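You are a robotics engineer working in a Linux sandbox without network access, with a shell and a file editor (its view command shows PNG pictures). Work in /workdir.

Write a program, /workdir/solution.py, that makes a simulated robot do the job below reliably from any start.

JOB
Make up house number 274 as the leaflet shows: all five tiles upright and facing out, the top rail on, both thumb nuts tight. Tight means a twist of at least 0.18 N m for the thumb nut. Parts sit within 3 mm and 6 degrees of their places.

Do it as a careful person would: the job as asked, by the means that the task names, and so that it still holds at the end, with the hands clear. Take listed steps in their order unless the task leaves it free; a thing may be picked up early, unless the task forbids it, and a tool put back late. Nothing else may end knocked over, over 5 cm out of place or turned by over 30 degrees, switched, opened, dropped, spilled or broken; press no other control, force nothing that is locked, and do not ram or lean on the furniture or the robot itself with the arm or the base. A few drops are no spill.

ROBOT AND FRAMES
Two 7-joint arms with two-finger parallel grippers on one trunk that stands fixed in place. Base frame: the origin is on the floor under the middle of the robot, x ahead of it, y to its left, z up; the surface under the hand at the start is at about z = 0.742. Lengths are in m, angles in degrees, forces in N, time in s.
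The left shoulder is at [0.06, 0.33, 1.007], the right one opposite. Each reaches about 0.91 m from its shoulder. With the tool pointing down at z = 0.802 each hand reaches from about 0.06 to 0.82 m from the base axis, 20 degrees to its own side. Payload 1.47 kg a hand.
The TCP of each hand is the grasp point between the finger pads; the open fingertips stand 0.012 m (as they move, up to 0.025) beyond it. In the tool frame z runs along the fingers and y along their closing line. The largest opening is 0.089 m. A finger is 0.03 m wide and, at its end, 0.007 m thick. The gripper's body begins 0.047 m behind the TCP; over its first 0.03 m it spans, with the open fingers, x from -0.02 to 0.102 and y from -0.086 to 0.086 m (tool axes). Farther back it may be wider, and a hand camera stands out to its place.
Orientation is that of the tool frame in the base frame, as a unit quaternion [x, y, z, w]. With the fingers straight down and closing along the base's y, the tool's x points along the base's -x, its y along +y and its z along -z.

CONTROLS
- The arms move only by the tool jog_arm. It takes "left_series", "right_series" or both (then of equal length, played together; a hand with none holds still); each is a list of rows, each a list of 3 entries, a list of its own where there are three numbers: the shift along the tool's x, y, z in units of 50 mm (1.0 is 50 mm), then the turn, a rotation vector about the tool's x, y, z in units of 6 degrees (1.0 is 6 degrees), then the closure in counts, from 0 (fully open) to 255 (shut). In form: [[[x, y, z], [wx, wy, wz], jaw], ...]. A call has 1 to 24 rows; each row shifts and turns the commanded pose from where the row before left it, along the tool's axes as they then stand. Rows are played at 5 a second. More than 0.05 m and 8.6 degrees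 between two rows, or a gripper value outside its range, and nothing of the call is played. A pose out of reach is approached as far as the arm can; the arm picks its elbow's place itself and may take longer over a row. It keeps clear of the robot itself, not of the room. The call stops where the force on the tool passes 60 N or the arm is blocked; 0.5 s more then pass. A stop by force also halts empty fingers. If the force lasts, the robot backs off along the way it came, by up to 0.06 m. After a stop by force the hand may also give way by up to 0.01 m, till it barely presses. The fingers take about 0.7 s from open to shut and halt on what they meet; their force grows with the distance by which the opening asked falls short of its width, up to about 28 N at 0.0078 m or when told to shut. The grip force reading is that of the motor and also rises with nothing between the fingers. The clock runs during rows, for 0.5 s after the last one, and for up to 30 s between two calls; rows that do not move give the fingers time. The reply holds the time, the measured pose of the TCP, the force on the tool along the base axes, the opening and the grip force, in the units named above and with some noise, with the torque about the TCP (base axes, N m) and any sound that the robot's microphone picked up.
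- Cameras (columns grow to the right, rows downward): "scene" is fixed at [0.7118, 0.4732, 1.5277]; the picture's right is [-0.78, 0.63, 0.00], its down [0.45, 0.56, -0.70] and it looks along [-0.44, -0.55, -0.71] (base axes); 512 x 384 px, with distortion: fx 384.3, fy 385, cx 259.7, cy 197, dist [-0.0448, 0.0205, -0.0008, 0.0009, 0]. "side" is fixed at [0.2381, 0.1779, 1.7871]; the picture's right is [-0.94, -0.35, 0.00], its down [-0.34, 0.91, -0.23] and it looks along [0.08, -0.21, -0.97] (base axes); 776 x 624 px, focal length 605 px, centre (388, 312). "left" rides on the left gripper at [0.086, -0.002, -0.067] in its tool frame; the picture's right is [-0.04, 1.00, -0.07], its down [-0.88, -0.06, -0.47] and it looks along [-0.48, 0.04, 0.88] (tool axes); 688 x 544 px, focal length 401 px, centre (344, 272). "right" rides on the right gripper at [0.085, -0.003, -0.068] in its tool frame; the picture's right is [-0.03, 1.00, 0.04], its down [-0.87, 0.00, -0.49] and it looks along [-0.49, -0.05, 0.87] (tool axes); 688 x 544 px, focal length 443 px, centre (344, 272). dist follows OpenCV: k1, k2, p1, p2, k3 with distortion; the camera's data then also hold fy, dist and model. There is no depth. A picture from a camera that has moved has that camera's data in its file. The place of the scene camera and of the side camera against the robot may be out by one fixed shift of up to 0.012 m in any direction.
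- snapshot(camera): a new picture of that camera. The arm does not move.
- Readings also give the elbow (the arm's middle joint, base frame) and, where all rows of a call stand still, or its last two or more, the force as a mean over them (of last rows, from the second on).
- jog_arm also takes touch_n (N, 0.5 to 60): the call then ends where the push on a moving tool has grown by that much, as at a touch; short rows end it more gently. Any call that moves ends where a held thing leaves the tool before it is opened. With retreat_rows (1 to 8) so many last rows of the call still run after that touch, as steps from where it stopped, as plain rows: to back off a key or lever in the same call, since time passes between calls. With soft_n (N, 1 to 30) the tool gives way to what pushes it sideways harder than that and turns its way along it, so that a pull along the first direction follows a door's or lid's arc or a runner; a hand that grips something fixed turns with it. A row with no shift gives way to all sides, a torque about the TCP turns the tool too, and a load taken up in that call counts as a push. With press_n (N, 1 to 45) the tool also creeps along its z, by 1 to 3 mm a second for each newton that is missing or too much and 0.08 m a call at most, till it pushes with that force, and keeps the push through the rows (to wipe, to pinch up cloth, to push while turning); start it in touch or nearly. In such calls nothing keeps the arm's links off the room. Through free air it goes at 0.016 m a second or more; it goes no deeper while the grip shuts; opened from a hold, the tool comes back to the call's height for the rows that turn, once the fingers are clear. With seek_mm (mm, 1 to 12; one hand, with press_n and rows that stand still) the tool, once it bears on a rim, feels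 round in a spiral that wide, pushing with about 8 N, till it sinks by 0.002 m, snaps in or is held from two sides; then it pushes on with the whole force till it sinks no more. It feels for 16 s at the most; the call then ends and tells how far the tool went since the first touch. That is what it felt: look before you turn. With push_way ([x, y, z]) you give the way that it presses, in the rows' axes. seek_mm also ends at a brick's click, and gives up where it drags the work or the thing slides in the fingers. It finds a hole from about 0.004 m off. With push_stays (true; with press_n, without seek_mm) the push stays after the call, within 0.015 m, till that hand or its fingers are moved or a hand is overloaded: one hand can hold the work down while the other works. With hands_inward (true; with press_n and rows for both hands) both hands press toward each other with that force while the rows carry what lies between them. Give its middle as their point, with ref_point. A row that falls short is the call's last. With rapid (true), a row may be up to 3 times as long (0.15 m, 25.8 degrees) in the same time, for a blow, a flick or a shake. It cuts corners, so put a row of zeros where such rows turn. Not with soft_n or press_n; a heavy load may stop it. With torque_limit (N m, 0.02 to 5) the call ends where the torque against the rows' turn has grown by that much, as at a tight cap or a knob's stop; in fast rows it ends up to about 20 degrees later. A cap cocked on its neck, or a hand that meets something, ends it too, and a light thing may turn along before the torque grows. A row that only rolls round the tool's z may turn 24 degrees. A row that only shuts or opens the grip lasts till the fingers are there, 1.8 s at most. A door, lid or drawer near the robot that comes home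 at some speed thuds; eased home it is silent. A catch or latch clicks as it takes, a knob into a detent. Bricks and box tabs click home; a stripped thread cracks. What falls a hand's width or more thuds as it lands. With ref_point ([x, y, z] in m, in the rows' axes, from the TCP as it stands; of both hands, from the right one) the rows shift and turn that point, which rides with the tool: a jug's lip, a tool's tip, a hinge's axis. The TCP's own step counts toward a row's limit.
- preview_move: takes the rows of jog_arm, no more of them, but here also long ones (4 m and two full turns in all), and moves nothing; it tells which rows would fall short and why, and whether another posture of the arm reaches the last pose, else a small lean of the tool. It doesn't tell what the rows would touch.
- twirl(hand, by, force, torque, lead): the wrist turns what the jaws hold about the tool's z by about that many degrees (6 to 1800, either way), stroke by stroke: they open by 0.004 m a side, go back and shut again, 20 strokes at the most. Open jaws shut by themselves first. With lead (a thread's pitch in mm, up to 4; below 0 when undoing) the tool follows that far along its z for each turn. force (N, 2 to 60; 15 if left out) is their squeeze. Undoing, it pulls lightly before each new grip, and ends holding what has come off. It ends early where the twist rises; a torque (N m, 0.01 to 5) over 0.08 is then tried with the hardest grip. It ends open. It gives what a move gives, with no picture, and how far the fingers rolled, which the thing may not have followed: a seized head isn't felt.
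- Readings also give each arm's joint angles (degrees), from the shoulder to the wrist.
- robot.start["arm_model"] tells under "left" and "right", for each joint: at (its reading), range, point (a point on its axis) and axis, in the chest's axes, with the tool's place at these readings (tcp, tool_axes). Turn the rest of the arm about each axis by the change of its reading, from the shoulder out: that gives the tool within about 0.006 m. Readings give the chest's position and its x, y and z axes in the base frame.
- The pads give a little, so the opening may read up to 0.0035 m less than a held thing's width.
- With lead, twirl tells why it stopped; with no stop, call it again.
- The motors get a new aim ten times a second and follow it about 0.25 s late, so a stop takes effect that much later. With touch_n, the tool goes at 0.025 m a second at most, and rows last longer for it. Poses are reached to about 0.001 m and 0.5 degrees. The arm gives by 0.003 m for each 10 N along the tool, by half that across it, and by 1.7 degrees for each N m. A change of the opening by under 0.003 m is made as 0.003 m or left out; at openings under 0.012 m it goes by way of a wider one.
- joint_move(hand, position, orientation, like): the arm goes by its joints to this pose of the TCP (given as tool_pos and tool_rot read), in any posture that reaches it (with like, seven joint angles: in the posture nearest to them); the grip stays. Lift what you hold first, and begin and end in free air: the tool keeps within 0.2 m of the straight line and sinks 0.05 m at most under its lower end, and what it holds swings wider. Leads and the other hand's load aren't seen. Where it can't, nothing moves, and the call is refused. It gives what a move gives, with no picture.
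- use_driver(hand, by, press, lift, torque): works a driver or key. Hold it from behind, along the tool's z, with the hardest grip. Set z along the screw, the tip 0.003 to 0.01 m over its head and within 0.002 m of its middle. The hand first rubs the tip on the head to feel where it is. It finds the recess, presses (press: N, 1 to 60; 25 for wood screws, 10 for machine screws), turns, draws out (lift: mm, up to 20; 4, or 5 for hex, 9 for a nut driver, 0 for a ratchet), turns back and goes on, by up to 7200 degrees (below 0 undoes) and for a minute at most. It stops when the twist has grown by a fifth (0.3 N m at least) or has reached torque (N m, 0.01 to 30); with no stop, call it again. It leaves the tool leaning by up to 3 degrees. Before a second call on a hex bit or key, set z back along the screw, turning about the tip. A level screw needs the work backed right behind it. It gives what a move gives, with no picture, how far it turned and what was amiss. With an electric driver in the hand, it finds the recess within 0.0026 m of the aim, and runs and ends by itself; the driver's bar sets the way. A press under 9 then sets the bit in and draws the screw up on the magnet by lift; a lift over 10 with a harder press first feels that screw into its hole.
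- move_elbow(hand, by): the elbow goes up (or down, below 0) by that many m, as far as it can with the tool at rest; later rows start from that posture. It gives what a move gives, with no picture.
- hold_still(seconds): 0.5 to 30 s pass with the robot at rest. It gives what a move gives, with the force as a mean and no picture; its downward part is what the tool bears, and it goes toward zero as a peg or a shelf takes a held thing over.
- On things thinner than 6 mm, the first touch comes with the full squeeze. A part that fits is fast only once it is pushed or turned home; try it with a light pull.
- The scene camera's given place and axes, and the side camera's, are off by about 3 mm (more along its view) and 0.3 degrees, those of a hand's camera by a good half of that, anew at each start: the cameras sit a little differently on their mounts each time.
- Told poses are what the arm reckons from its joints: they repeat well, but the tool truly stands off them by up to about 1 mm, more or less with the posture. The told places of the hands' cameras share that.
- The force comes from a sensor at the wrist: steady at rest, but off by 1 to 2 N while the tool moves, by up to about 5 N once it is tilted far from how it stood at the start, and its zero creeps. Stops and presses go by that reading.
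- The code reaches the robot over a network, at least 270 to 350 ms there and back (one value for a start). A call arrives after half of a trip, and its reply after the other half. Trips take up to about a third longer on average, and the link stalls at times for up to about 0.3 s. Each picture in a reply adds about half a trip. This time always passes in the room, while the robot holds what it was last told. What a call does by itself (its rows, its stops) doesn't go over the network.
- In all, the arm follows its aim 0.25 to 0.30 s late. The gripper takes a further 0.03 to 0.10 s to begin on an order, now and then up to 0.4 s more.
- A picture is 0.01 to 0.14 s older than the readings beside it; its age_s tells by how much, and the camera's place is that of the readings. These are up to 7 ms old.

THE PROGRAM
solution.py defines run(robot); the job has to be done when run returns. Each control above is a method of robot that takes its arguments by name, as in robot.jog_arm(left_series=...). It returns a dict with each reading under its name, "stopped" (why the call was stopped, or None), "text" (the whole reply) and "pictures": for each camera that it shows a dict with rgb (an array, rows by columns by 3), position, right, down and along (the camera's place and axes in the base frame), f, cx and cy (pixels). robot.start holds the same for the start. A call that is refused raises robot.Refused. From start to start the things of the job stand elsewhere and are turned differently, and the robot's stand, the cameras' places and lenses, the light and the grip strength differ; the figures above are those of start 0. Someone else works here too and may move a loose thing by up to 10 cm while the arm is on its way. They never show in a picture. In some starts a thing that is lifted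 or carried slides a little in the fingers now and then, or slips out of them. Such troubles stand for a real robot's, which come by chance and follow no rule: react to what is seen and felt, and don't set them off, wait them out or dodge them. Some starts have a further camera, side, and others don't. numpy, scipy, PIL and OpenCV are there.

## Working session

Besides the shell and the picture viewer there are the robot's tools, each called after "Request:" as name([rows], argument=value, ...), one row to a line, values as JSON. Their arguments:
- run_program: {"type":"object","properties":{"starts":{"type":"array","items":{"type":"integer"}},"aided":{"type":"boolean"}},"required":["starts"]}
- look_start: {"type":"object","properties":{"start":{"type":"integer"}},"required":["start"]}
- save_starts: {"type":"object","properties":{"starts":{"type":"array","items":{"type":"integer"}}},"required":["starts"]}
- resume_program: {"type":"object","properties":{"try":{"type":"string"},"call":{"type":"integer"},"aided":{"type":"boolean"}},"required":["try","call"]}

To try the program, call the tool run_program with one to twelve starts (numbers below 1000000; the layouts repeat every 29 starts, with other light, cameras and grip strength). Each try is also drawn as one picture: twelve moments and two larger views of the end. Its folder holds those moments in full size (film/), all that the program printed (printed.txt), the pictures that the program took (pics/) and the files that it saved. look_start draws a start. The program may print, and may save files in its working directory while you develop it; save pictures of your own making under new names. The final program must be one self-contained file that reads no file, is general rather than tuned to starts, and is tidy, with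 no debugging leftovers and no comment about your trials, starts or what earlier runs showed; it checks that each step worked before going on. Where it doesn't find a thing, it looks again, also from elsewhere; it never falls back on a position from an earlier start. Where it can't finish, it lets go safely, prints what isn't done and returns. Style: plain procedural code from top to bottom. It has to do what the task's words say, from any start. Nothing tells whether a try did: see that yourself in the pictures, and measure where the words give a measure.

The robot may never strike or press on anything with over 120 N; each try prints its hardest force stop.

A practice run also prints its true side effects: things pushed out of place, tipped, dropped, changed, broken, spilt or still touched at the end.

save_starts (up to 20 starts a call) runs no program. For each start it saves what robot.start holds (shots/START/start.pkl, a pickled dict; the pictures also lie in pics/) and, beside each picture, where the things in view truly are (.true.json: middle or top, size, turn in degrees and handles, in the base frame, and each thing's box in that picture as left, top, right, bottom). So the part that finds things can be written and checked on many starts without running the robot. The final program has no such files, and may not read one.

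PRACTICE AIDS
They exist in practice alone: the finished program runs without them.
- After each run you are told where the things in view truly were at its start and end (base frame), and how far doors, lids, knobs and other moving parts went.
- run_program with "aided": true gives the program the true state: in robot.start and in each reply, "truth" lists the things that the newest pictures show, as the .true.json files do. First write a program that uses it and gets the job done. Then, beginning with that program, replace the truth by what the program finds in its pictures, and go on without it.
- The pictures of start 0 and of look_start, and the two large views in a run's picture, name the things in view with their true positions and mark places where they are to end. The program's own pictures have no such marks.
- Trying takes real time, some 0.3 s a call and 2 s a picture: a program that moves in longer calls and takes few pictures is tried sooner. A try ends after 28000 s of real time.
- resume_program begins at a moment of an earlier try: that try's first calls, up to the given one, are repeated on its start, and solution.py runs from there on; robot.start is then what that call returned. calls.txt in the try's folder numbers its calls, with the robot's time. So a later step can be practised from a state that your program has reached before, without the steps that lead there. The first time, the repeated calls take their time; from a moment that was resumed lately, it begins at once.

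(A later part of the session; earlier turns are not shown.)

View /workdir/pics/g.png

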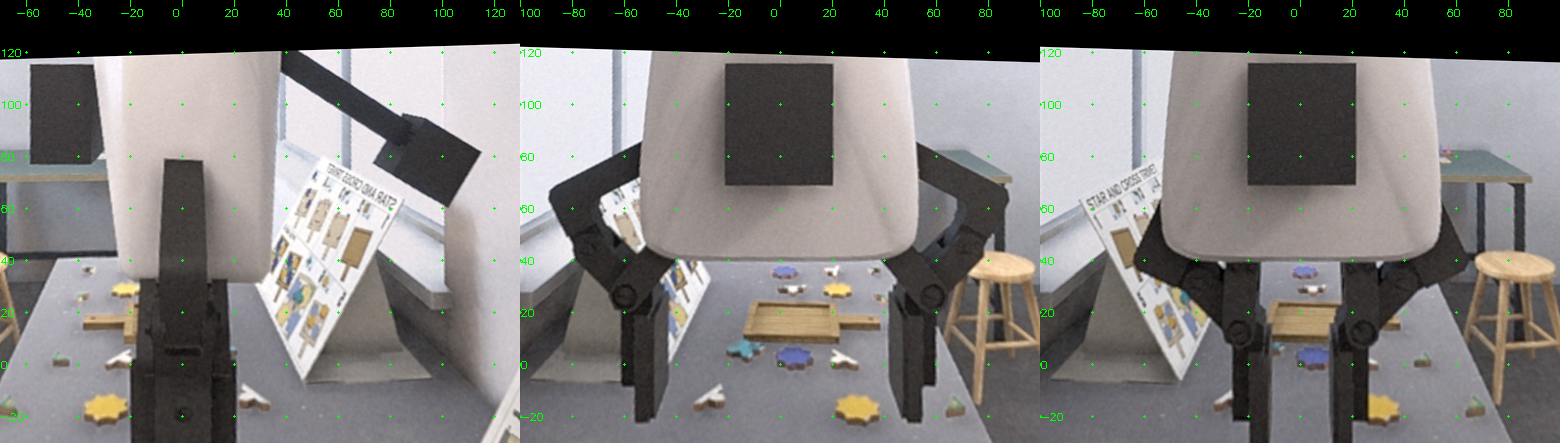

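```bash
cd /workdir && ls . parts dev runs && wc -l parts/*
```

```text
.:
dev
parts
pics
runs
shots
solution.py
start0

dev:
build.sh
dims.json
dims.py
fitdims.py
layouts.py
lib0.py
lib1.py
mont.py
off.py
summ.py
t1.py
t2.py
t3.py
t4.py
t5.py
tools.py
x_survey.py

parts:
00_head.py
10_geom.py
20_arm.py
30_shapes.py
40_vision.py
50_find.py

runs:
003_start0
004_start0
005_start0
006_start0
007_start0
007_start11
007_start12
007_start13
007_start14
007_start15
007_start16
007_start19
007_start2
007_start21
007_start5
007_start8
   20 parts/00_head.py
   63 parts/10_geom.py
   93 parts/20_arm.py
   78 parts/30_shapes.py
  265 parts/40_vision.py
  122 parts/50_find.py
  641 total
```

```bash
cd /workdir && cat parts/00_head.py parts/10_geom.py parts/20_arm.py parts/30_shapes.py
```

```text
"""Makes up house number 274: five tiles into the frame, the top rail on, two thumb nuts tight."""
import itertools

import cv2
import numpy as np
from scipy.spatial import cKDTree
from scipy.spatial.transform import Rotation

HANDS = ("left", "right")
X, Y, Z = np.eye(3)
DOWN = np.diag([1.0, -1.0, -1.0])
OPEN = 0.0889
MM = 0.001

# The link to the robot, its newest readings and what is known about its arms and cameras.
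rig = {}
# What has been found on the table.
world = {}


# ---------------------------------------------------------------- geometry

def turn(vector):
    return Rotation.from_rotvec(vector).as_matrix()


def turn_about(axis, degrees):
    return turn(np.radians(degrees) * np.asarray(axis, float))


def rotvec(rotation):
    return Rotation.from_matrix(rotation).as_rotvec()


def pose(position=(0, 0, 0), rotation=np.eye(3)):
    matrix = np.eye(4)
    matrix[:3, :3] = rotation
    matrix[:3, 3] = position
    return matrix


def inverse(matrix):
    return pose(-matrix[:3, :3].T @ matrix[:3, 3], matrix[:3, :3].T)


def apply(matrix, points):
    return np.asarray(points) @ matrix[:3, :3].T + matrix[:3, 3]


def shifted(matrix, shift):
    return pose(shift) @ matrix


def norm(vectors):
    return np.linalg.norm(vectors, axis=-1)


def unit(vectors):
    return vectors / np.maximum(norm(vectors), 1e-12)[..., None]


def heading(vector):
    return np.degrees(np.arctan2(vector[1], vector[0]))


def wrapped(degrees, period=360):
    return (degrees + period / 2) % period - period / 2


def angle_between(a, b):
    return np.degrees(np.arctan2(norm(np.cross(a, b)), np.dot(a, b)))


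def gap(a, b):
    """Distance and angle between two poses."""
    return norm(a[:3, 3] - b[:3, 3]), np.degrees(norm(rotvec(a[:3, :3].T @ b[:3, :3])))


def pointing(yaw, lean=0.0, way=0.0):
    """Fingers down, the camera toward yaw, and the fingertips leaning toward the heading way."""
    return turn_about(turn_about(Z, way) @ -Y, lean) @ turn_about(Z, yaw) @ DOWN


# ---------------------------------------------------------------- arms

def set_up(robot):
    start = robot.start
    rig.clear()
    world.clear()
    rig.update(robot=robot, readings=start)
    for hand in HANDS:
        model = start["arm_model"][hand]
        points = np.array(model["point"]) + start["chest position"]
        rig[hand] = {
            "shoulder": points[1],
            "upper": norm(points[3] - points[1]),
            "fore": norm(points[5] - points[3]),
            "offset": norm(points[6] - points[5]),
            "length": norm(np.subtract(model["tcp"], model["point"][6])),
            "mount": inverse(tool(hand)) @ camera_pose(start["pictures"][hand]),
            "trim": np.eye(4),
            "opening": OPEN,
        }


def call(control, **arguments):
    reply = getattr(rig["robot"], control)(**arguments)
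    if "time_s" in reply:
        rig["readings"] = reply
    return reply


def reading(hand, name):
    return np.array(rig["readings"][f"{hand}_{name}"])


def tool(hand):
    return pose(reading(hand, "tool_pos"), Rotation.from_quat(reading(hand, "tool_rot")).as_matrix())


def other(hand):
    return HANDS[1 - HANDS.index(hand)]


def rows_through(start, poses, openings):
    rows = []
    for target, opening in zip(poses, np.broadcast_to(openings, len(poses))):
        step = inverse(start) @ target
        closure = int(np.clip(round(255 * (1 - opening / OPEN)), 0, 255))
        rows.append([(step[:3, 3] / 0.05).tolist(), (np.degrees(rotvec(step[:3, :3])) / 6).tolist(), closure])
        start = target
    return rows


def follow(hand, poses, **options):
    """Leads the tool through the poses; returns why it was stopped, or None."""
    rows = rows_through(tool(hand), poses, rig[hand]["opening"])
    for first in range(0, len(rows), 24):
        reply = call("jog_arm", **{f"{hand}_series": rows[first:first + 24]}, **options)
        if reply["stopped"]:
            return reply["stopped"]
    return None


def lean_and_yaw(hand, target, roll=0.0):
    """Splits an orientation; the yaw is counted so that the last joint stays within half a turn of roll."""
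    lean = unit(np.cross(-Z, target[:3, 2])) * np.radians(angle_between(-Z, target[:3, 2]))
    middle = heading(target[:3, 3] - 0.2 * target[:3, 2] - rig[hand]["shoulder"]) + roll
    return lean, middle + wrapped(heading(turn(-lean) @ target[:3, 0]) - middle)


def wrist_roll(hand):
    return reading(hand, "joint angles")[6] * (1 if hand == "left" else -1)


def path(hand, targets, stride=0.045):
    """Poses from the tool's present one through the targets, never across the last joint's stop."""
    start = tool(hand)
    lean, yaw = lean_and_yaw(hand, start, wrist_roll(hand))
    poses = []
    for target in targets:
        end_lean, end_yaw = lean_and_yaw(hand, target)
        shift = target[:3, 3] - start[:3, 3]
        count = int(max(norm(shift) / stride, np.hypot(np.degrees(norm(end_lean - lean)), end_yaw - yaw) / 6.5)) + 1
        for t in np.arange(1, count + 1) / count:
            rotation = turn(lean + t * (end_lean - lean)) @ pointing(yaw + t * (end_yaw - yaw))
            poses.append(pose(start[:3, 3] + t * shift, rotation))
        start, lean, yaw = target, end_lean, end_yaw
    return poses


def tip_reach(opening):
    """How far the fingertips stand beyond the TCP; they swing on links as they close."""
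    return np.sqrt(0.055 ** 2 - (0.0355 - (OPEN - opening) / 2) ** 2) - 0.030


# ---------------------------------------------------------------- shapes of the parts

def inside(boxes, points, margin=0.0):
    low, high = boxes[:, :, 0] - margin, boxes[:, :, 1] + margin
    return ((points[:, None] > low) & (points[:, None] < high)).all(2).any(1)


def box_edges(boxes):
    """Rows of point, tangent and the two adjoining normals along the real edges of joined boxes."""
    rows = []
    for box, axis, i, j in itertools.product(boxes, range(3), (0, 1), (0, 1)):
        along, a, b = np.roll(np.eye(3), -axis, 0)
        length = np.ptp(box[axis])
        steps = np.linspace(box[axis, 0] + MM, box[axis, 1] - MM, int(length / (1.5 * MM)) * (length > 4 * MM))
        points = steps[:, None] * along + a * box[:, i] + b * box[:, j]
        filled = sum(inside(boxes, points + 0.15 * MM * (p * a + q * b)) for p in (-1, 1) for q in (-1, 1))
        rows += [(point, along, (2 * i - 1) * a, (2 * j - 1) * b) for point in points[filled == 1]]
        rows += [(point, along, 0 * a, 0 * b) for point in points[filled == 3]]
    return rows


def ring(x, z, radius, cap, wall):
    """Edge rows round an upright axis; cap and wall are the signs of the adjoining faces' normals."""
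    count = int(4 * radius) + 8
    spokes = [turn_about(Z, 360 * k / count) @ X for k in range(count)]
    return [((x * X + z * Z + radius * spoke) * MM, np.cross(Z, spoke), cap * Z, spoke if wall else cap * Z)
            for spoke in spokes]


def line(start, end):
    """Edge rows along an outline."""
    return [(point * MM, unit(np.subtract(end, start)), Z, -Z)
            for point in np.linspace(start, end, int(norm(np.subtract(end, start))) + 4)]


def as_boxes(spans):
    return np.sort(np.array(spans, float).reshape(-1, 3, 2)) * MM


def shape(spans, outlines=(), bulk=()):
    """spans: boxes in mm whose edges show; bulk: further boxes that only hide and obstruct."""
    boxes = as_boxes(spans)
    return {"edges": np.array(box_edges(boxes) + list(outlines)), "boxes": np.concatenate([boxes, as_boxes(bulk)])}


def both_ends(*spans):
    return [(side * x0, side * x1, *rest) for x0, x1, *rest in spans for side in (-1, 1)]


# Sizes are nominal, in mm; the whole kit shares one scale, which is measured. x runs along a part,
# y from its front to its back. A tile's origin is its middle, any other part's the middle of its foot.
BAYS = (-112, -56, 0, 56, 112)
SLOTS = (-108, -36, 36, 108)
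STUDS = (-150, 150)
BAY_FLOOR, BAY_RIM, POST_TOP, STUD_TOP = 24, 81.5, 104, 121.5
SLOT_FLOOR, SLOT_RIM = 7, 21

TILE = shape([(-24.8, 24.8, -3.9, 3.9, -39.8, 39.8)])
HOLDER = shape([(-144, 144, -27.9, 27.9, 0, 20.4)])
STAND = shape([(-180, 180, -35, 35, 0, 11.4), *both_ends((140.4, 180, -35, 35, 11.4, 39.4))])
FRAME = shape([(-142.3, 142.3, -8.7, 8.7, 11.4, 24.5), (-142.3, 142.3, 4.7, 7.4, 24.5, 81.3),
               (-142.3, 142.3, -7.3, -5.3, 24.5, 26.6),
               *both_ends((142.3, 157.8, -7.8, 7.8, 11.4, 103.8),
                          *[(x - 1.9, x + 1.9, -5.3, 4.7, 24.5, 81.3) for x in (28, 84, 140)],
                          *[(x - 4.9, x + 4.9, -7.3, -5.3, 26.6, 81.3) for x in (28, 84, 140)])],
              bulk=both_ends((147, 153, -3, 3, POST_TOP, STUD_TOP)))
RAIL = shape([(-160, 160, -10, 10, 4, 11.9)], ring(-150, 11.9, 3.55, 1, 0) + ring(150, 11.9, 3.55, 1, 0),
             [(-140, 140, -9, 9, 0, 4), (-48, 48, -2.5, 2.5, 12, 37)])
NUT = shape([], ring(0, 12.8, 12.6, 1, 1) + ring(0, 0, 12.6, -1, 1) + ring(0, 12.8, 2.7, 1, 0),
            [(-8.8, 8.8, -8.8, 8.8, 0, 12.5)])
LEAFLET_LEAN = 28
LEAFLET = shape([(-201, 201, 0, 3, 0, 285)])
FINGER = shape([], line((-14.7, 0.1, -26), (-14.7, 0.1, -5)) + line((-11, 0.1, -0.86), (11, 0.1, -0.86))
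               + line((16, 7, -20), (16, 7, -4)) + line((14.93, 3.2, -1), (14.93, 6.4, -1)),
               [(-14.5, 14.5, 0.2, 6.8, -38, -1), (-9, 9, 7, 13, -38, -7), (-15, 15, 1, 20, -52, -38),
                (-15, 15, -2, 42, -80, -50)])
```

```bash
cd /workdir && cat parts/40_vision.py parts/50_find.py
```

```text
# ---------------------------------------------------------------- pictures

def camera_pose(picture):
    axes = np.column_stack([picture["right"], picture["down"], picture["along"]])
    return pose(picture["position"], Rotation.from_matrix(axes).as_matrix())


def as_view(hand, picture, opening):
    return {"hand": hand, "rgb": np.asarray(picture["rgb"], np.uint8), "f": picture["f"], "opening": opening,
            "centre": np.array([picture["cx"], picture["cy"]]) - 0.5,
            "tool": camera_pose(picture) @ inverse(rig[hand]["mount"])}


def photo(hand):
    return as_view(hand, call("snapshot", camera=hand)["pictures"][hand], float(reading(hand, "grip_width")))


def mount(hand):
    return rig[hand]["mount"] @ rig[hand]["trim"]


def camera(view):
    return view["tool"] @ mount(view["hand"])


def project(view, points):
    local = apply(inverse(camera(view)), points)
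    return view["centre"] + view["f"] * local[..., :2] / np.maximum(local[..., 2:], 1e-3)


def sample(image, pixels):
    pixels = np.clip(pixels, -9, 9999).astype(np.float32)
    return cv2.remap(image, pixels, None, cv2.INTER_LINEAR, borderMode=cv2.BORDER_REPLICATE)


def in_picture(view, pixels, border=5):
    return ((pixels > border) & (pixels < np.array(view["rgb"].shape[1::-1]) - 1 - border)).all(-1)


def blurred(image, sigma):
    return cv2.GaussianBlur(image, (0, 0), sigma)


def tones(view):
    """The picture with its dark tones spread, so that edges on black parts count too."""
    if "tones" not in view:
        view["tones"] = blurred(np.sqrt(view["rgb"].astype(np.float32) + 6), 0.7)
    return view["tones"]


def placement(body):
    """Takes the points of a body's shape into the base frame."""
    return body["pose"] @ np.diag([body.get("scale", world["scale"])] * 3 + [1])


def fingers(view):
    """Both fingers as they stand in a view; y points away from the grip and z ends at the tip."""
    place = np.array([0, view["opening"] / 2, tip_reach(view["opening"])])
    return [{"shape": FINGER, "scale": 1.0, "pose": view["tool"] @ pose(rotation=turn_about(Z, half)) @ pose(place)}
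            for half in (0, 180)]


def hidden(points, eye, bodies):
    """Which points a body screens from the eye."""
    screened = np.zeros(len(points), bool)
    for body in bodies:
        to_body = np.linalg.inv(placement(body))
        start = apply(to_body, points)
        rate = 1 / (apply(to_body, eye) - start + 1e-12)
        for box in body["shape"]["boxes"]:
            low, high = (box[:, 0] + 0.1 * MM - start) * rate, (box[:, 1] - 0.1 * MM - start) * rate
            screened |= np.maximum(np.minimum(low, high).max(1), 0) < np.minimum(np.maximum(low, high).min(1), 1)
    return screened


def in_sight(view, points, bodies=()):
    return in_picture(view, project(view, points)) & ~hidden(points, camera(view)[:3, 3], [*bodies, *fingers(view)])


def edges_in_view(body, view, others=(), crowded=False):
    """Points of the shape on edges that the view shows, and their normals in the picture."""
    eye = camera(view)[:3, 3]
    edges = body["shape"]["edges"]
    if len(edges) > 600:
        edges = edges[::int(np.clip(norm(body["pose"][:3, 3] - eye) / 0.12, 1, 3))]
    points = apply(placement(body), edges[:, 0])
    tangents, first, second = (edges[:, k] @ body["pose"][:3, :3].T for k in (1, 2, 3))
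    sight = unit(eye - points)
    facing = ((first * sight).sum(1) >= 0).astype(int) + ((second * sight).sum(1) >= 0)
    keep = (facing > 0) & (np.abs((tangents * sight).sum(1)) < 0.97) & in_picture(view, project(view, points))
    keep[keep] = in_sight(view, points[keep], [body, *(item for item in others if item is not body)])
    pixels = project(view, points[keep])
    normals = unit(project(view, points[keep] + MM * tangents[keep]) - pixels)[:, ::-1] * [1, -1]
    clear = np.ones(len(pixels), bool)
    if not crowded and len(pixels):
        i, j = cKDTree(pixels).query_pairs(4.5, output_type="ndarray").T
        apart = np.abs(((pixels[i] - pixels[j]) * normals[i]).sum(1))
        clash = (np.abs((normals[i] * normals[j]).sum(1)) > 0.995) & (apart > 0.4) & (apart < 3)
        clear[np.r_[i[clash], j[clash]]] = False
        clear |= facing[keep] == 1
    return edges[keep, 0][clear], normals[clear]


def nearest_edges(view, pixels, normals, radius):
    """How far along each normal the picture has an edge (pixels), and how clear it is (0 to 1)."""
    steps = np.arange(-radius - 1, radius + 1.01, 0.5)
    line = pixels[:, None] + steps[:, None] * normals[:, None]
    tangents = (normals[:, ::-1] * [1, -1])[:, None]
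    profile = sum(sample(tones(view), line + k * tangents) for k in (-2, -1, 0, 1, 2)) / 5
    slope = norm(profile[:, 2:] - profile[:, :-2])
    before, middle, after = slope[:, :-2], slope[:, 1:-1], slope[:, 2:]
    merit = np.sqrt(middle) * np.exp(-0.5 * (steps[2:-2] / (0.8 * radius)) ** 2) * (middle >= before) * (middle > after)
    best = np.arange(len(pixels)), merit.argmax(1)
    before, middle, after = before[best], middle[best], after[best]
    offsets = steps[2:-2][best[1]] + np.clip(0.25 * (before - after) / np.minimum(before - 2 * middle + after, -1e-6), -1, 1)
    return offsets, (merit[best] > 0) * middle ** 2 / (middle ** 2 + 0.3 ** 2)


# ---------------------------------------------------------------- fitting shapes to pictures

def spread(x, y, z, about_x, about_y, about_z):
    """Uncertainty along and about a body's own axes, from mm and degrees."""
    return np.maximum(np.r_[np.array([x, y, z]) * MM, np.radians([about_x, about_y, about_z])], 1e-7)


def nudge(change, pivot=np.zeros(3)):
    return pose(change[:3] + pivot, turn(change[3:6])) @ pose(-pivot)


def edge_field(view, sigma):
    """Blurred strength of the picture's edges by their doubled direction."""
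    if sigma not in view:
        dx, dy = (cv2.Sobel(tones(view), cv2.CV_32F, k, 1 - k, scale=0.125) for k in (1, 0))
        xx, yy, xy = (dx * dx).sum(2), (dy * dy).sum(2), (dx * dy).sum(2)
        power = xx + yy + 1e-9
        field = np.dstack([xx - yy, 2 * xy]) / (power + 0.6 * np.sqrt(power))[..., None]
        view[sigma] = blurred(field, sigma) * max(1.0, sigma / 1.5)
    return view[sigma]


def search(body, views, sigmas, others=(), pivot=np.zeros(3), blurs=(6, 6, 3, 3, 1.5, 1.5, 0.6), count=300):
    """Coarse fit: draws poses round the best ones so far, against ever sharper edges."""
    random = np.random.default_rng(0)
    start, mean, covariance = body["pose"], np.zeros(6), np.eye(6)
    for sigma in blurs:
        draws = mean + random.standard_normal((count, 6)) @ np.linalg.cholesky(covariance).T
        draws[0] = mean
        turns = turn(draws[:, 3:] * sigmas[3:]).transpose(0, 2, 1)
        total, used = np.zeros(count), 1
        for view in views:
            local, normals = edges_in_view(body, view, others, crowded=True)
            if len(local) < 8:
                continue
            local, (nx, ny) = local[::len(local) // 400 + 1], normals[::len(local) // 400 + 1].T
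            points = (local * body.get("scale", world["scale"]) - pivot) @ turns + pivot + (draws * sigmas)[:, None, :3]
            field = sample(edge_field(view, sigma), project(view, apply(start, points)))
            total += np.maximum(field[..., 0] * (nx * nx - ny * ny) + field[..., 1] * 2 * nx * ny, 0).sum(1)
            used += len(local)
        best = draws[np.argsort(0.001 * (draws ** 2) @ (sigmas > 1e-6) - total / used)[:count // 12]]
        mean = best[:3].mean(0)
        covariance = (best - mean).T @ (best - mean) / len(best) + 0.05 * covariance
        body["pose"] = start @ nudge(mean * sigmas, pivot)


def edge_terms(body, view, seen, radius):
    """Offsets to the picture's edges, their weights, the points and the offsets' rates by those points."""
    local, normals = seen
    points = apply(placement(body), local)
    offsets, clarity = nearest_edges(view, project(view, points), normals, radius)
    seen_at = apply(inverse(camera(view)), points)
    rates = np.c_[normals, -(normals * seen_at[:, :2]).sum(1) / seen_at[:, 2]] * view["f"] / seen_at[:, 2:]
    weights = 0.5 * clarity / (1 + (offsets / (0.3 * radius)) ** 2)
    return offsets, weights, points, rates @ camera(view)[:3, :3].T


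def twist_rates(points, rates, frame):
    return np.c_[rates @ frame[:3, :3], np.cross(points - frame[:3, 3], rates) @ frame[:3, :3]]


def refine(body, views, sigmas, others=(), pivot=np.zeros(3), radii=(4, 2.5, 2), expected=None):
    """Fine fit by least squares on the edges, held to the expected pose where the pictures say little."""
    anchor = (body["pose"] if expected is None else expected) @ pose(pivot)
    for radius in radii:
        sights = [(view, edges_in_view(body, view, others)) for view in views]
        for _ in range(3):
            centre = body["pose"] @ pose(pivot)
            moved = inverse(anchor) @ centre
            matrix, pull = np.diag(sigmas ** -2.0), -np.r_[moved[:3, 3], rotvec(moved[:3, :3])] / sigmas ** 2
            for view, seen in sights:
                if len(seen[0]):
                    offsets, weights, points, rates = edge_terms(body, view, seen, radius)
                    slopes = twist_rates(points, rates, centre)
                    matrix += slopes.T * weights @ slopes
                    pull += slopes.T @ (weights * offsets)
            body["pose"] = body["pose"] @ nudge(np.linalg.solve(matrix, pull), pivot)


def agreement(body, views, others=()):
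    """How well the pictures bear out a body's edges, from 0 to 1."""
    total, count = 0.0, 0
    for view in views:
        local, normals = edges_in_view(body, view, others)
        if len(local):
            offsets, clarity = nearest_edges(view, project(view, apply(placement(body), local)), normals, 3)
            total += (clarity * np.exp(-0.5 * (offsets / 1.2) ** 2)).sum()
            count += len(local)
    return total / (count + 10)


def calibrate(bodies, views, radii=(5, 3, 2, 2)):
    """Fits the cameras' mounts, the parts' common scale and the table's height along with standing bodies.

    The fingers tie each camera to its tool; each view's own pose may give a little.
    """
    sigmas = np.r_[0.05, 0.01, np.tile(spread(2, 2, 4, 0.2, 0.2, 0.2), 2),
                   np.tile(spread(9, 9, 0.1, 0.03, 0.03, 5), len(bodies)),
                   np.tile(spread(0.3, 0.3, 0.3, 0.04, 0.04, 0.04), len(views))]
    slots = np.arange(2, len(sigmas)).reshape(-1, 6)
    total = np.zeros(len(sigmas))
    for hand, slot in zip(HANDS, slots):
        total[slot] = np.r_[rig[hand]["trim"][:3, 3], rotvec(rig[hand]["trim"][:3, :3])]
    views = [dict(view, tones=tones(view)) for view in views]
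    for radius in radii:
        sights = [[edges_in_view(body, view, world["things"]) for body in bodies + fingers(view)] for view in views]
        for _ in range(3):
            matrix, pull = np.diag(sigmas ** -2.0), -total / sigmas ** 2
            for view, view_slot, sight in zip(views, slots[2 + len(bodies):], sights):
                for index, (body, seen) in enumerate(zip(bodies + fingers(view), sight)):
                    if not len(seen[0]):
                        continue
                    offsets, weights, points, rates = edge_terms(body, view, seen, radius)
                    slopes, where = -twist_rates(points, rates, camera(view)), slots[HANDS.index(view["hand"])]
                    if index < len(bodies):
                        slopes = np.c_[slopes, ((points - body["pose"][:3, 3]) * rates).sum(1), rates[:, 2],
                                       twist_rates(points, rates, body["pose"]), -twist_rates(points, rates, view["tool"])]
                        where = np.r_[where, 0, 1, slots[2 + index], view_slot]
                    matrix[np.ix_(where, where)] += slopes.T * weights @ slopes
                    pull[where] += slopes.T @ (weights * offsets)
            step = np.linalg.solve(matrix, pull)
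            total += step
            world["scale"] *= 1 + step[0]
            world["table"] += step[1]
            for hand, slot in zip(HANDS, slots):
                rig[hand]["trim"] = rig[hand]["trim"] @ nudge(step[slot])
            for body, slot in zip(bodies, slots[2:]):
                body["pose"] = shifted(body["pose"] @ nudge(step[slot]), step[1] * Z)
            for view, slot in zip(views, slots[2 + len(bodies):]):
                view["tool"] = view["tool"] @ nudge(step[slot])


def trim_by_fingers(hand, views):
    """Shifts a camera's mount till both fingers stand where its pictures show them."""
    views = [view for view in views if view["hand"] == hand]
    for step, sigma in ((1.2 * MM, 3), (0.3 * MM, 1.5)):
        shifts = step * np.array(list(itertools.product(range(-6, 7), range(-6, 7), range(-10, 11))))
        total = -0.2 * (norm(shifts) / (3 * MM)) ** 2
        field = sum(edge_field(view, sigma) for view in views) / len(views)
        for finger in fingers(views[0]):
            local, normals = edges_in_view(finger, views[0])
            points = apply(placement(finger), local) - (shifts @ camera(views[0])[:3, :3].T)[:, None]
            nx, ny = normals.T
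            total += (sample(field, project(views[0], points)) * np.c_[nx * nx - ny * ny, 2 * nx * ny]).sum((1, 2))
        rig[hand]["trim"] = rig[hand]["trim"] @ pose(shifts[total.argmax()])


# ---------------------------------------------------------------- finding the parts

def warmth(view):
    """Wood, clay and brass against the grey room."""
    logs = np.log(blurred(view["rgb"].astype(np.float32), 1) + 8)
    ratio = logs[..., 0] - logs[..., 2]
    return np.clip((ratio - np.percentile(ratio, 35) - 0.1) / 0.4, 0, 2)


def darkness(view):
    """Narrow black things."""
    light = np.log(blurred(view["rgb"].astype(np.float32).mean(2), 1.5) + 4)
    size = int(view["f"] * 0.045 / (camera(view)[2, 3] - world["table"]))
    return np.clip(cv2.morphologyEx(light, cv2.MORPH_BLACKHAT, np.ones((size, size))) / 0.6, 0, 1) * (warmth(view) < 0.5)


def patches(views, feature, size, count, others=(), cell=0.003):
    """Poses on the table where an oblong (length, width, height in mm) stands out most by the feature."""
    length, width, height = np.array(size) * MM * world["scale"]
    grid = np.stack(np.meshgrid(np.arange(0.12, 1.08, cell), np.arange(-0.95, 0.65, cell), world["table"] + height,
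                                indexing="ij"), -1)[:, :, 0]
    total, weight = np.zeros((2, *grid.shape[:2]), np.float32)
    for view in views:
        pixels = project(view, grid)
        seen = in_picture(view, pixels)
        seen[seen] = in_sight(view, grid[seen], others)
        steep = seen * unit(camera(view)[:3, 3] - grid)[..., 2] ** 6
        total += steep * sample(feature(view), pixels)
        weight += steep
    plan = total / (weight + 0.02)
    reach = int(length / 2 / cell) + 8
    offsets = np.stack(np.meshgrid(*[np.arange(-reach, reach + 1) * cell] * 2, indexing="ij"), -1)
    yaws = np.arange(0, 180, 3 if length > 0.1 else 15)
    responses = []
    for yaw in yaws:
        beyond = np.abs(offsets @ turn_about(Z, yaw)[:2, :2]) - [length / 2, width / 2]
        core = beyond.max(2) <= 0
        rims = [(beyond[..., k] > 0.003) & (beyond[..., k] < 0.014) & (beyond[..., 1 - k] <= 0) for k in (0, 1)]
        responses.append(cv2.filter2D(plan, -1, core / core.sum() - sum(rim / rim.sum() for rim in rims) / 2))
    best, yaw_index = np.max(responses, 0), np.argmax(responses, 0)
    found = []
    while len(found) < count and best.max() > 0.08:
        at = np.unravel_index(best.argmax(), best.shape)
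        found.append(pose(grid[at] - height * Z, turn_about(Z, yaws[yaw_index[at]])))
        best[(np.abs(apply(inverse(found[-1]), grid))[..., :2] < [0.7 * length, 0.7 * width + 0.005]).all(2)] = 0
    return found


def on_part(body, x, y, z):
    """The pose at a nominal place (mm) of a body."""
    return body["pose"] @ pose(np.array([x, y, z]) * MM * world["scale"])


def half_turned(matrix):
    return matrix @ pose(rotation=turn_about(Z, 180))


def facing_robot(matrix):
    return matrix if matrix[:3, 1] @ matrix[:3, 3] > 0 else half_turned(matrix)


def everything(*but):
    return [body for body in world["things"] if not any(body is item for item in but)]


def of_shape(outline):
    return [body for body in world["things"] if body["shape"] is outline]


def fitted(outline, start, views, sigmas, others):
    body = {"shape": outline, "pose": start}
    views = [view for view in views if in_picture(view, project(view, start[:3, 3]), -40)]
    search(body, views, sigmas, others)
    refine(body, views, sigmas, others)
    body["fit"] = agreement(body, views, others)
    return body


def find_frame(views):
    """Finds the stand with its frame, and from them the kit's scale and the table's height."""
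    whole = {key: np.concatenate([STAND[key], FRAME[key]]) for key in STAND}
    trials = []
    for start, scale in itertools.product(patches(views, warmth, (360, 70, 15), 4), (0.93, 0.98, 1.03, 1.08)):
        world["scale"] = scale
        trials.append((fitted(whole, facing_robot(start), views, spread(14, 10, 7, 0, 0, 3), []), scale))
    best, world["scale"] = max(trials, key=lambda trial: trial[0]["fit"])
    world["table"] = best["pose"][2, 3]
    world["things"] = [{"shape": outline, "pose": best["pose"]} for outline in (STAND, FRAME)]
    world["stand"], world["frame"] = world["things"]
    calibrate(everything(), views, (8, 5, 3, 2))
    return agreement(world["frame"], views, everything()) > 0.45


def find_holders(views):
    """Finds both holders and puts a tile into each of their slots."""
    trials = [fitted(HOLDER, facing_robot(start), views, spread(14, 10, 0.5, 0, 0, 3), everything())
              for start in patches(views, warmth, (288, 56, 20), 4, everything())]
    holders = sorted(trials, key=lambda body: -body["fit"])[:2]
    if len(holders) < 2 or holders[1]["fit"] < 0.35:
        return False
    world["things"] += holders + [{"shape": TILE, "pose": on_part(holder, x, 0, SLOT_FLOOR + 40)}
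                                  for holder in holders for x in SLOTS]
    return True


def find_leaflet(views):
    """Finds the leaflet that leans behind the frame, so that the hands can keep off it."""
    lean = pose(rotation=turn_about(X, -LEAFLET_LEAN))
    places = [on_part(world["stand"], x, y, 0) @ pose(rotation=turn_about(Z, yaw)) @ lean
              for x in range(-260, 261, 12) for y in range(40, 340, 8) for yaw in range(-30, 31, 3)]
    places = np.array(places)
    points, tangents = LEAFLET["edges"][::25, 0] * world["scale"], LEAFLET["edges"][::25, 1]
    total = np.zeros(len(places))
    for view in views:
        here, there = (project(view, p @ places[:, :3, :3].transpose(0, 2, 1) + places[:, None, :3, 3])
                       for p in (points, points + MM * tangents))
        tx, ty = np.moveaxis(unit(there - here), -1, 0)
        field = sample(edge_field(view, 6), here)
        total += ((field[..., 0] * (ty * ty - tx * tx) - field[..., 1] * 2 * tx * ty) * in_picture(view, here)).sum(1)
    return fitted(LEAFLET, places[total.argmax()], views, spread(8, 8, 3, 1.5, 1, 2), everything())
```

```bash
cd /workdir && cat dev/off.py dev/t5.py dev/x_survey.py dev/layouts.py dev/build.sh dev/mont.py dev/tools.py
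```

```text
import sys,types,glob,pickle,os,time
sys.path.insert(0,'/workdir/dev')
from tools import *
from layouts import things
np.set_printoptions(suppress=True,linewidth=170,precision=3)
S=types.ModuleType('S')
for f in sorted(glob.glob('/workdir/parts/*.py')): exec(compile(open(f).read(),f,'exec'),S.__dict__)
def start(s):
    S.set_up(types.SimpleNamespace(start=pickle.load(open(f'/workdir/shots/{s}/start.pkl','rb'))))
    S.world.update(scale=1.0,table=.741)
def views(d,skip0=True):
    out=[]
    for f in sorted(glob.glob(d+'/pics/*.png')):
        h=f[:-4].split('_')[-1]
        if h in S.HANDS and not(skip0 and '/000_' in f):
            v=S.as_view(h,load(f),S.OPEN);v['file']=f;out.append(v)
    return out
def draw(v,bodies,k=1,g=.7,fing=False,crop=None):
    im=(255*(v['rgb'][...,::-1]/255.)**g).astype(np.uint8);im=cv2.resize(im,None,fx=k,fy=k,interpolation=cv2.INTER_CUBIC)
    for b in list(bodies)+(S.fingers(v) if fing else []):
        l,n=S.edges_in_view(b,v,bodies)
        if not len(l):continue
        p=S.project(v,S.apply(S.placement(b),l));o,c=S.nearest_edges(v,p,n,3)
        for q,oo,cc in zip((p+.5)*k-.5,o,c):
            cv2.circle(im,(int(q[0]*16),int(q[1]*16)),8,(0,255,0) if abs(oo)<1 and cc>.3 else (0,0,255),-1,cv2.LINE_AA,4)
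    if crop is not None:
        c=(S.project(v,crop[0])*k).astype(int);im=cv2.getRectSubPix(im,crop[1],(float(c[0]),float(c[1])))
    return im
def body(sh,x,y,yaw): return {'shape':sh,'pose':S.pose([x,y,S.world['table']],S.turn_about(S.Z,yaw))}
def trims(): return [np.r_[S.rig[h]['trim'][:3,3]*1000,np.degrees(S.rotvec(S.rig[h]['trim'][:3,:3]))].round(2) for h in S.HANDS]
from off import *
ims=[]
for s in map(int,sys.argv[1:]):
    start(s);V=views(f'runs/007_start{s}',False);t=time.time()
    for h in S.HANDS:S.trim_by_fingers(h,V)
    T=things(s)
    def near(b,n):
        c=[t for t in T if n in t['name']]
        if not c:return None
        c=min(c,key=lambda t:S.norm(np.array(t['centre'][:2])-b['pose'][:2,3]));return ((b['pose'][:2,3]-c['centre'][:2])*1000).round(1).tolist(),round(float(S.wrapped(S.heading(b['pose'][:3,0])-c['yaw'],180)),1),round(float(b.get('fit',0)),2)
    ok=S.find_frame(V);print(s,ok,round(S.agreement(S.world['frame'],V,S.everything()),2),near(S.world['frame'],'frame'),round(S.world['scale'],3),round(S.world['table'],4),[(round(t['size'][0]/.32,3),t['foot_top_z'][0]) for t in T if 'rail' in t['name']],round(time.time()-t))
    ok=S.find_holders(V);print('  hold',ok,[near(b,'holder') for b in S.of_shape(S.HOLDER)])
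    L=S.find_leaflet(V);print('  leaf',near(L,'leaf'),round(L['fit'],2),(L['pose'][2,3]-S.world['table']).round(4),S.angle_between(L['pose'][:3,2],S.Z).round(1),round(time.time()-t))
    print('  rail',[near(S.fitted(S.RAIL,p,V,S.spread(8,4,.5,0,0,2),S.everything()),'rail') for p in S.patches(V,S.darkness,(320,20,11),2,S.everything()+[L])])
    print('  nuts',[near(S.fitted(S.NUT,p,V,S.spread(3,3,.5,0,0,0),S.everything()),'nut')[::2] for p in S.patches(V,S.warmth,(22,22,11),5,S.everything()+[L])],round(time.time()-t))
    ims+=[draw(v,S.everything()+[L]) for v in sorted(V,key=lambda v:-len(S.edges_in_view(L,v)[0]))[:2]]
mont(ims,4,'pics/m.png',.7)
def camera_pose(p):
    return pose(p["position"], Rotation.from_matrix(np.column_stack([p["right"],p["down"],p["along"]])).as_matrix())
def run(robot):
    set_up(robot)
    def go(h,T):
        print(follow(h,path(h,[T])),np.round(gap(T,tool(h)),3),reading(h,'joint angles'))
    def cam(h,x,y,lean,way=0):
        R=pointing(way,lean,way);go(h,pose(np.array([x,y,1.22])-R@rig[h]['mount'][:3,3],R));robot.snapshot(camera=h)
    go('left',pose([.3,.42,1.12],tool('left')[:3,:3]))
    go('right',pose(np.r_[tool('right')[:2,3],1.13],tool('right')[:3,:3]))
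    for a in ((.5,-.25,12),(.71,-.18,29),(.66,-.48,29),(.5,-.6,12)): cam('right',*a)
    for a in ((.5,0,12),(.70,.03,29),(.70,.28,29),(.5,.28,12)): cam('left',*a)
import json,glob,pickle,sys,cv2
import numpy as np
def things(s):
    th={}
    for ss in (s,s+29):
      for f in glob.glob(f'shots/{ss}/pics/*.true.json'):
        for t in json.load(open(f))['things']:
            th[(t['name'],tuple(t['centre']))]=t
    return list(th.values())
if __name__=='__main__':
  ims=[]
  for s in range(30):
    im=np.full((260,330,3),255,np.uint8)
    P=lambda x,y:(int(165-y*240),int(255-x*240))
    for t in things(s):
        c=t['centre'];a=np.radians(t['yaw']);u=np.array([np.cos(a),np.sin(a)]);v=np.array([-u[1],u[0]])
        pts=[np.array(c[:2])+i*u*t['size'][0]/2+j*v*t['size'][1]/2 for i,j in((1,1),(1,-1),(-1,-1),(-1,1))]
        n=t['name']
        col=(0,0,255) if n.split()[1:2] in(['two'],['seven'],['four']) or 'sprig' in n else (0,160,200) if 'nut' in n else (255,0,0) if 'frame' in n else (0,0,0) if 'rail' in n else (150,150,150)
        cv2.polylines(im,[np.array([P(*p) for p in pts])],True,col,2 if col!=(150,150,150) else 1)
        if t['tilt']: print(s,t)
    cv2.circle(im,P(.06,.33),4,(0,150,0),-1);cv2.circle(im,P(.06,-.33),4,(0,150,0),-1)
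    cv2.putText(im,str(s),(5,20),0,.7,(0,0,0),2);cv2.rectangle(im,(0,0),(329,259),(0,0,0))
    ims.append(im)
  cv2.imwrite('pics/lay.png',np.vstack([np.hstack(ims[i:i+6]) for i in range(0,30,6)]))
  for s in range(29):
    T=things(s); f=[t for t in T if 'frame' in t['name']][0]
    print(s,len(T),f['centre'],f['size'],f['yaw'],f['foot_top_z'],[t['foot_top_z'] for t in T if 'nut' in t['name']], [t['size'] for t in T if 'rail' in t['name']], sorted(t['name'].split()[1] for t in T if 'number' in t['name']))
#!/bin/bash
cd /workdir; cat parts/*.py $@ > solution.py
import sys,cv2,numpy as np,os
def mont(ims,cols,out,scale=1,labels=None):
    ims=[cv2.resize(i,None,fx=scale,fy=scale,interpolation=cv2.INTER_AREA if scale<1 else cv2.INTER_CUBIC) for i in ims]
    ims=[cv2.cvtColor(i,cv2.COLOR_GRAY2BGR) if i.ndim==2 else i for i in ims]
    H=max(i.shape[0] for i in ims);W=max(i.shape[1] for i in ims)
    rows=-(-len(ims)//cols);M=np.zeros((rows*H,cols*W,3),np.uint8)
    for k,i in enumerate(ims):
        y,x=k//cols*H,k%cols*W;M[y:y+i.shape[0],x:x+i.shape[1]]=i
        if labels: cv2.putText(M,str(labels[k]),(x+3,y+14),0,.45,(0,255,255),1)
    cv2.imwrite(out,M)
if __name__=='__main__':
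    g=float(os.environ.get('G',1))
    fs=sys.argv[3:]
    mont([(255*(cv2.imread(f)/255.)**g).astype(np.uint8) for f in fs],int(sys.argv[1]),'pics/m.png',float(sys.argv[2]),[f.split('/')[1][-10:]+' '+os.path.basename(f)[:-4] for f in fs])
import json,cv2,numpy as np,sys,glob
sys.path.insert(0,'/workdir/dev')
from mont import mont
def load(f):
    f=f.replace('.png','')
    c=json.load(open(f+'.json'))
    for k in('position','right','down','along'):c[k]=np.array(c[k])
    c['rgb']=cv2.imread(f+'.png')[...,::-1].copy();c['file']=f
    return c
def proj(c,P):
    d=np.asarray(P)-c['position'];z=d@c['along']
    return np.stack([c['cx']+c['f']*(d@c['right'])/z,c['cy']+c['f']*(d@c['down'])/z],-1)-.5
def rect(c,o,u,v,ur,vr,res,gamma=.5,gain=1,tick=10):
    "ur,vr in mm; res px/mm"
    U=np.arange(ur[0],ur[1],1/res);V=np.arange(vr[1],vr[0],-1/res)
    P=np.array(o)+U[None,:,None]*np.array(u)/1000+V[:,None,None]*np.array(v)/1000
    m=proj(c,P).astype(np.float32)
    im=cv2.remap(c['rgb'][...,::-1],m[...,0],m[...,1],cv2.INTER_CUBIC)
    im=(255*np.clip(gain*(im/255.),0,1)**gamma).astype(np.uint8)
    for a in range(int(np.ceil(ur[0]/tick))*tick,int(ur[1]),tick):
        x=int((a-ur[0])*res);cv2.line(im,(x,0),(x,6),(0,255,0));cv2.putText(im,str(a),(x-10,16),0,.35,(0,255,0))
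        for b in range(int(np.ceil(vr[0]/tick))*tick,int(vr[1]),tick):
            cv2.circle(im,(x,int((vr[1]-b)*res)),1,(0,255,0),-1)
    for b in range(int(np.ceil(vr[0]/tick))*tick,int(vr[1]),tick):
        y=int((vr[1]-b)*res);cv2.putText(im,str(b),(0,y+4),0,.35,(0,255,0))
    return im
def ax(yaw):
    a=np.radians(yaw);return np.array([np.cos(a),np.sin(a),0]),np.array([-np.sin(a),np.cos(a),0]),np.array([0,0,1.])
```

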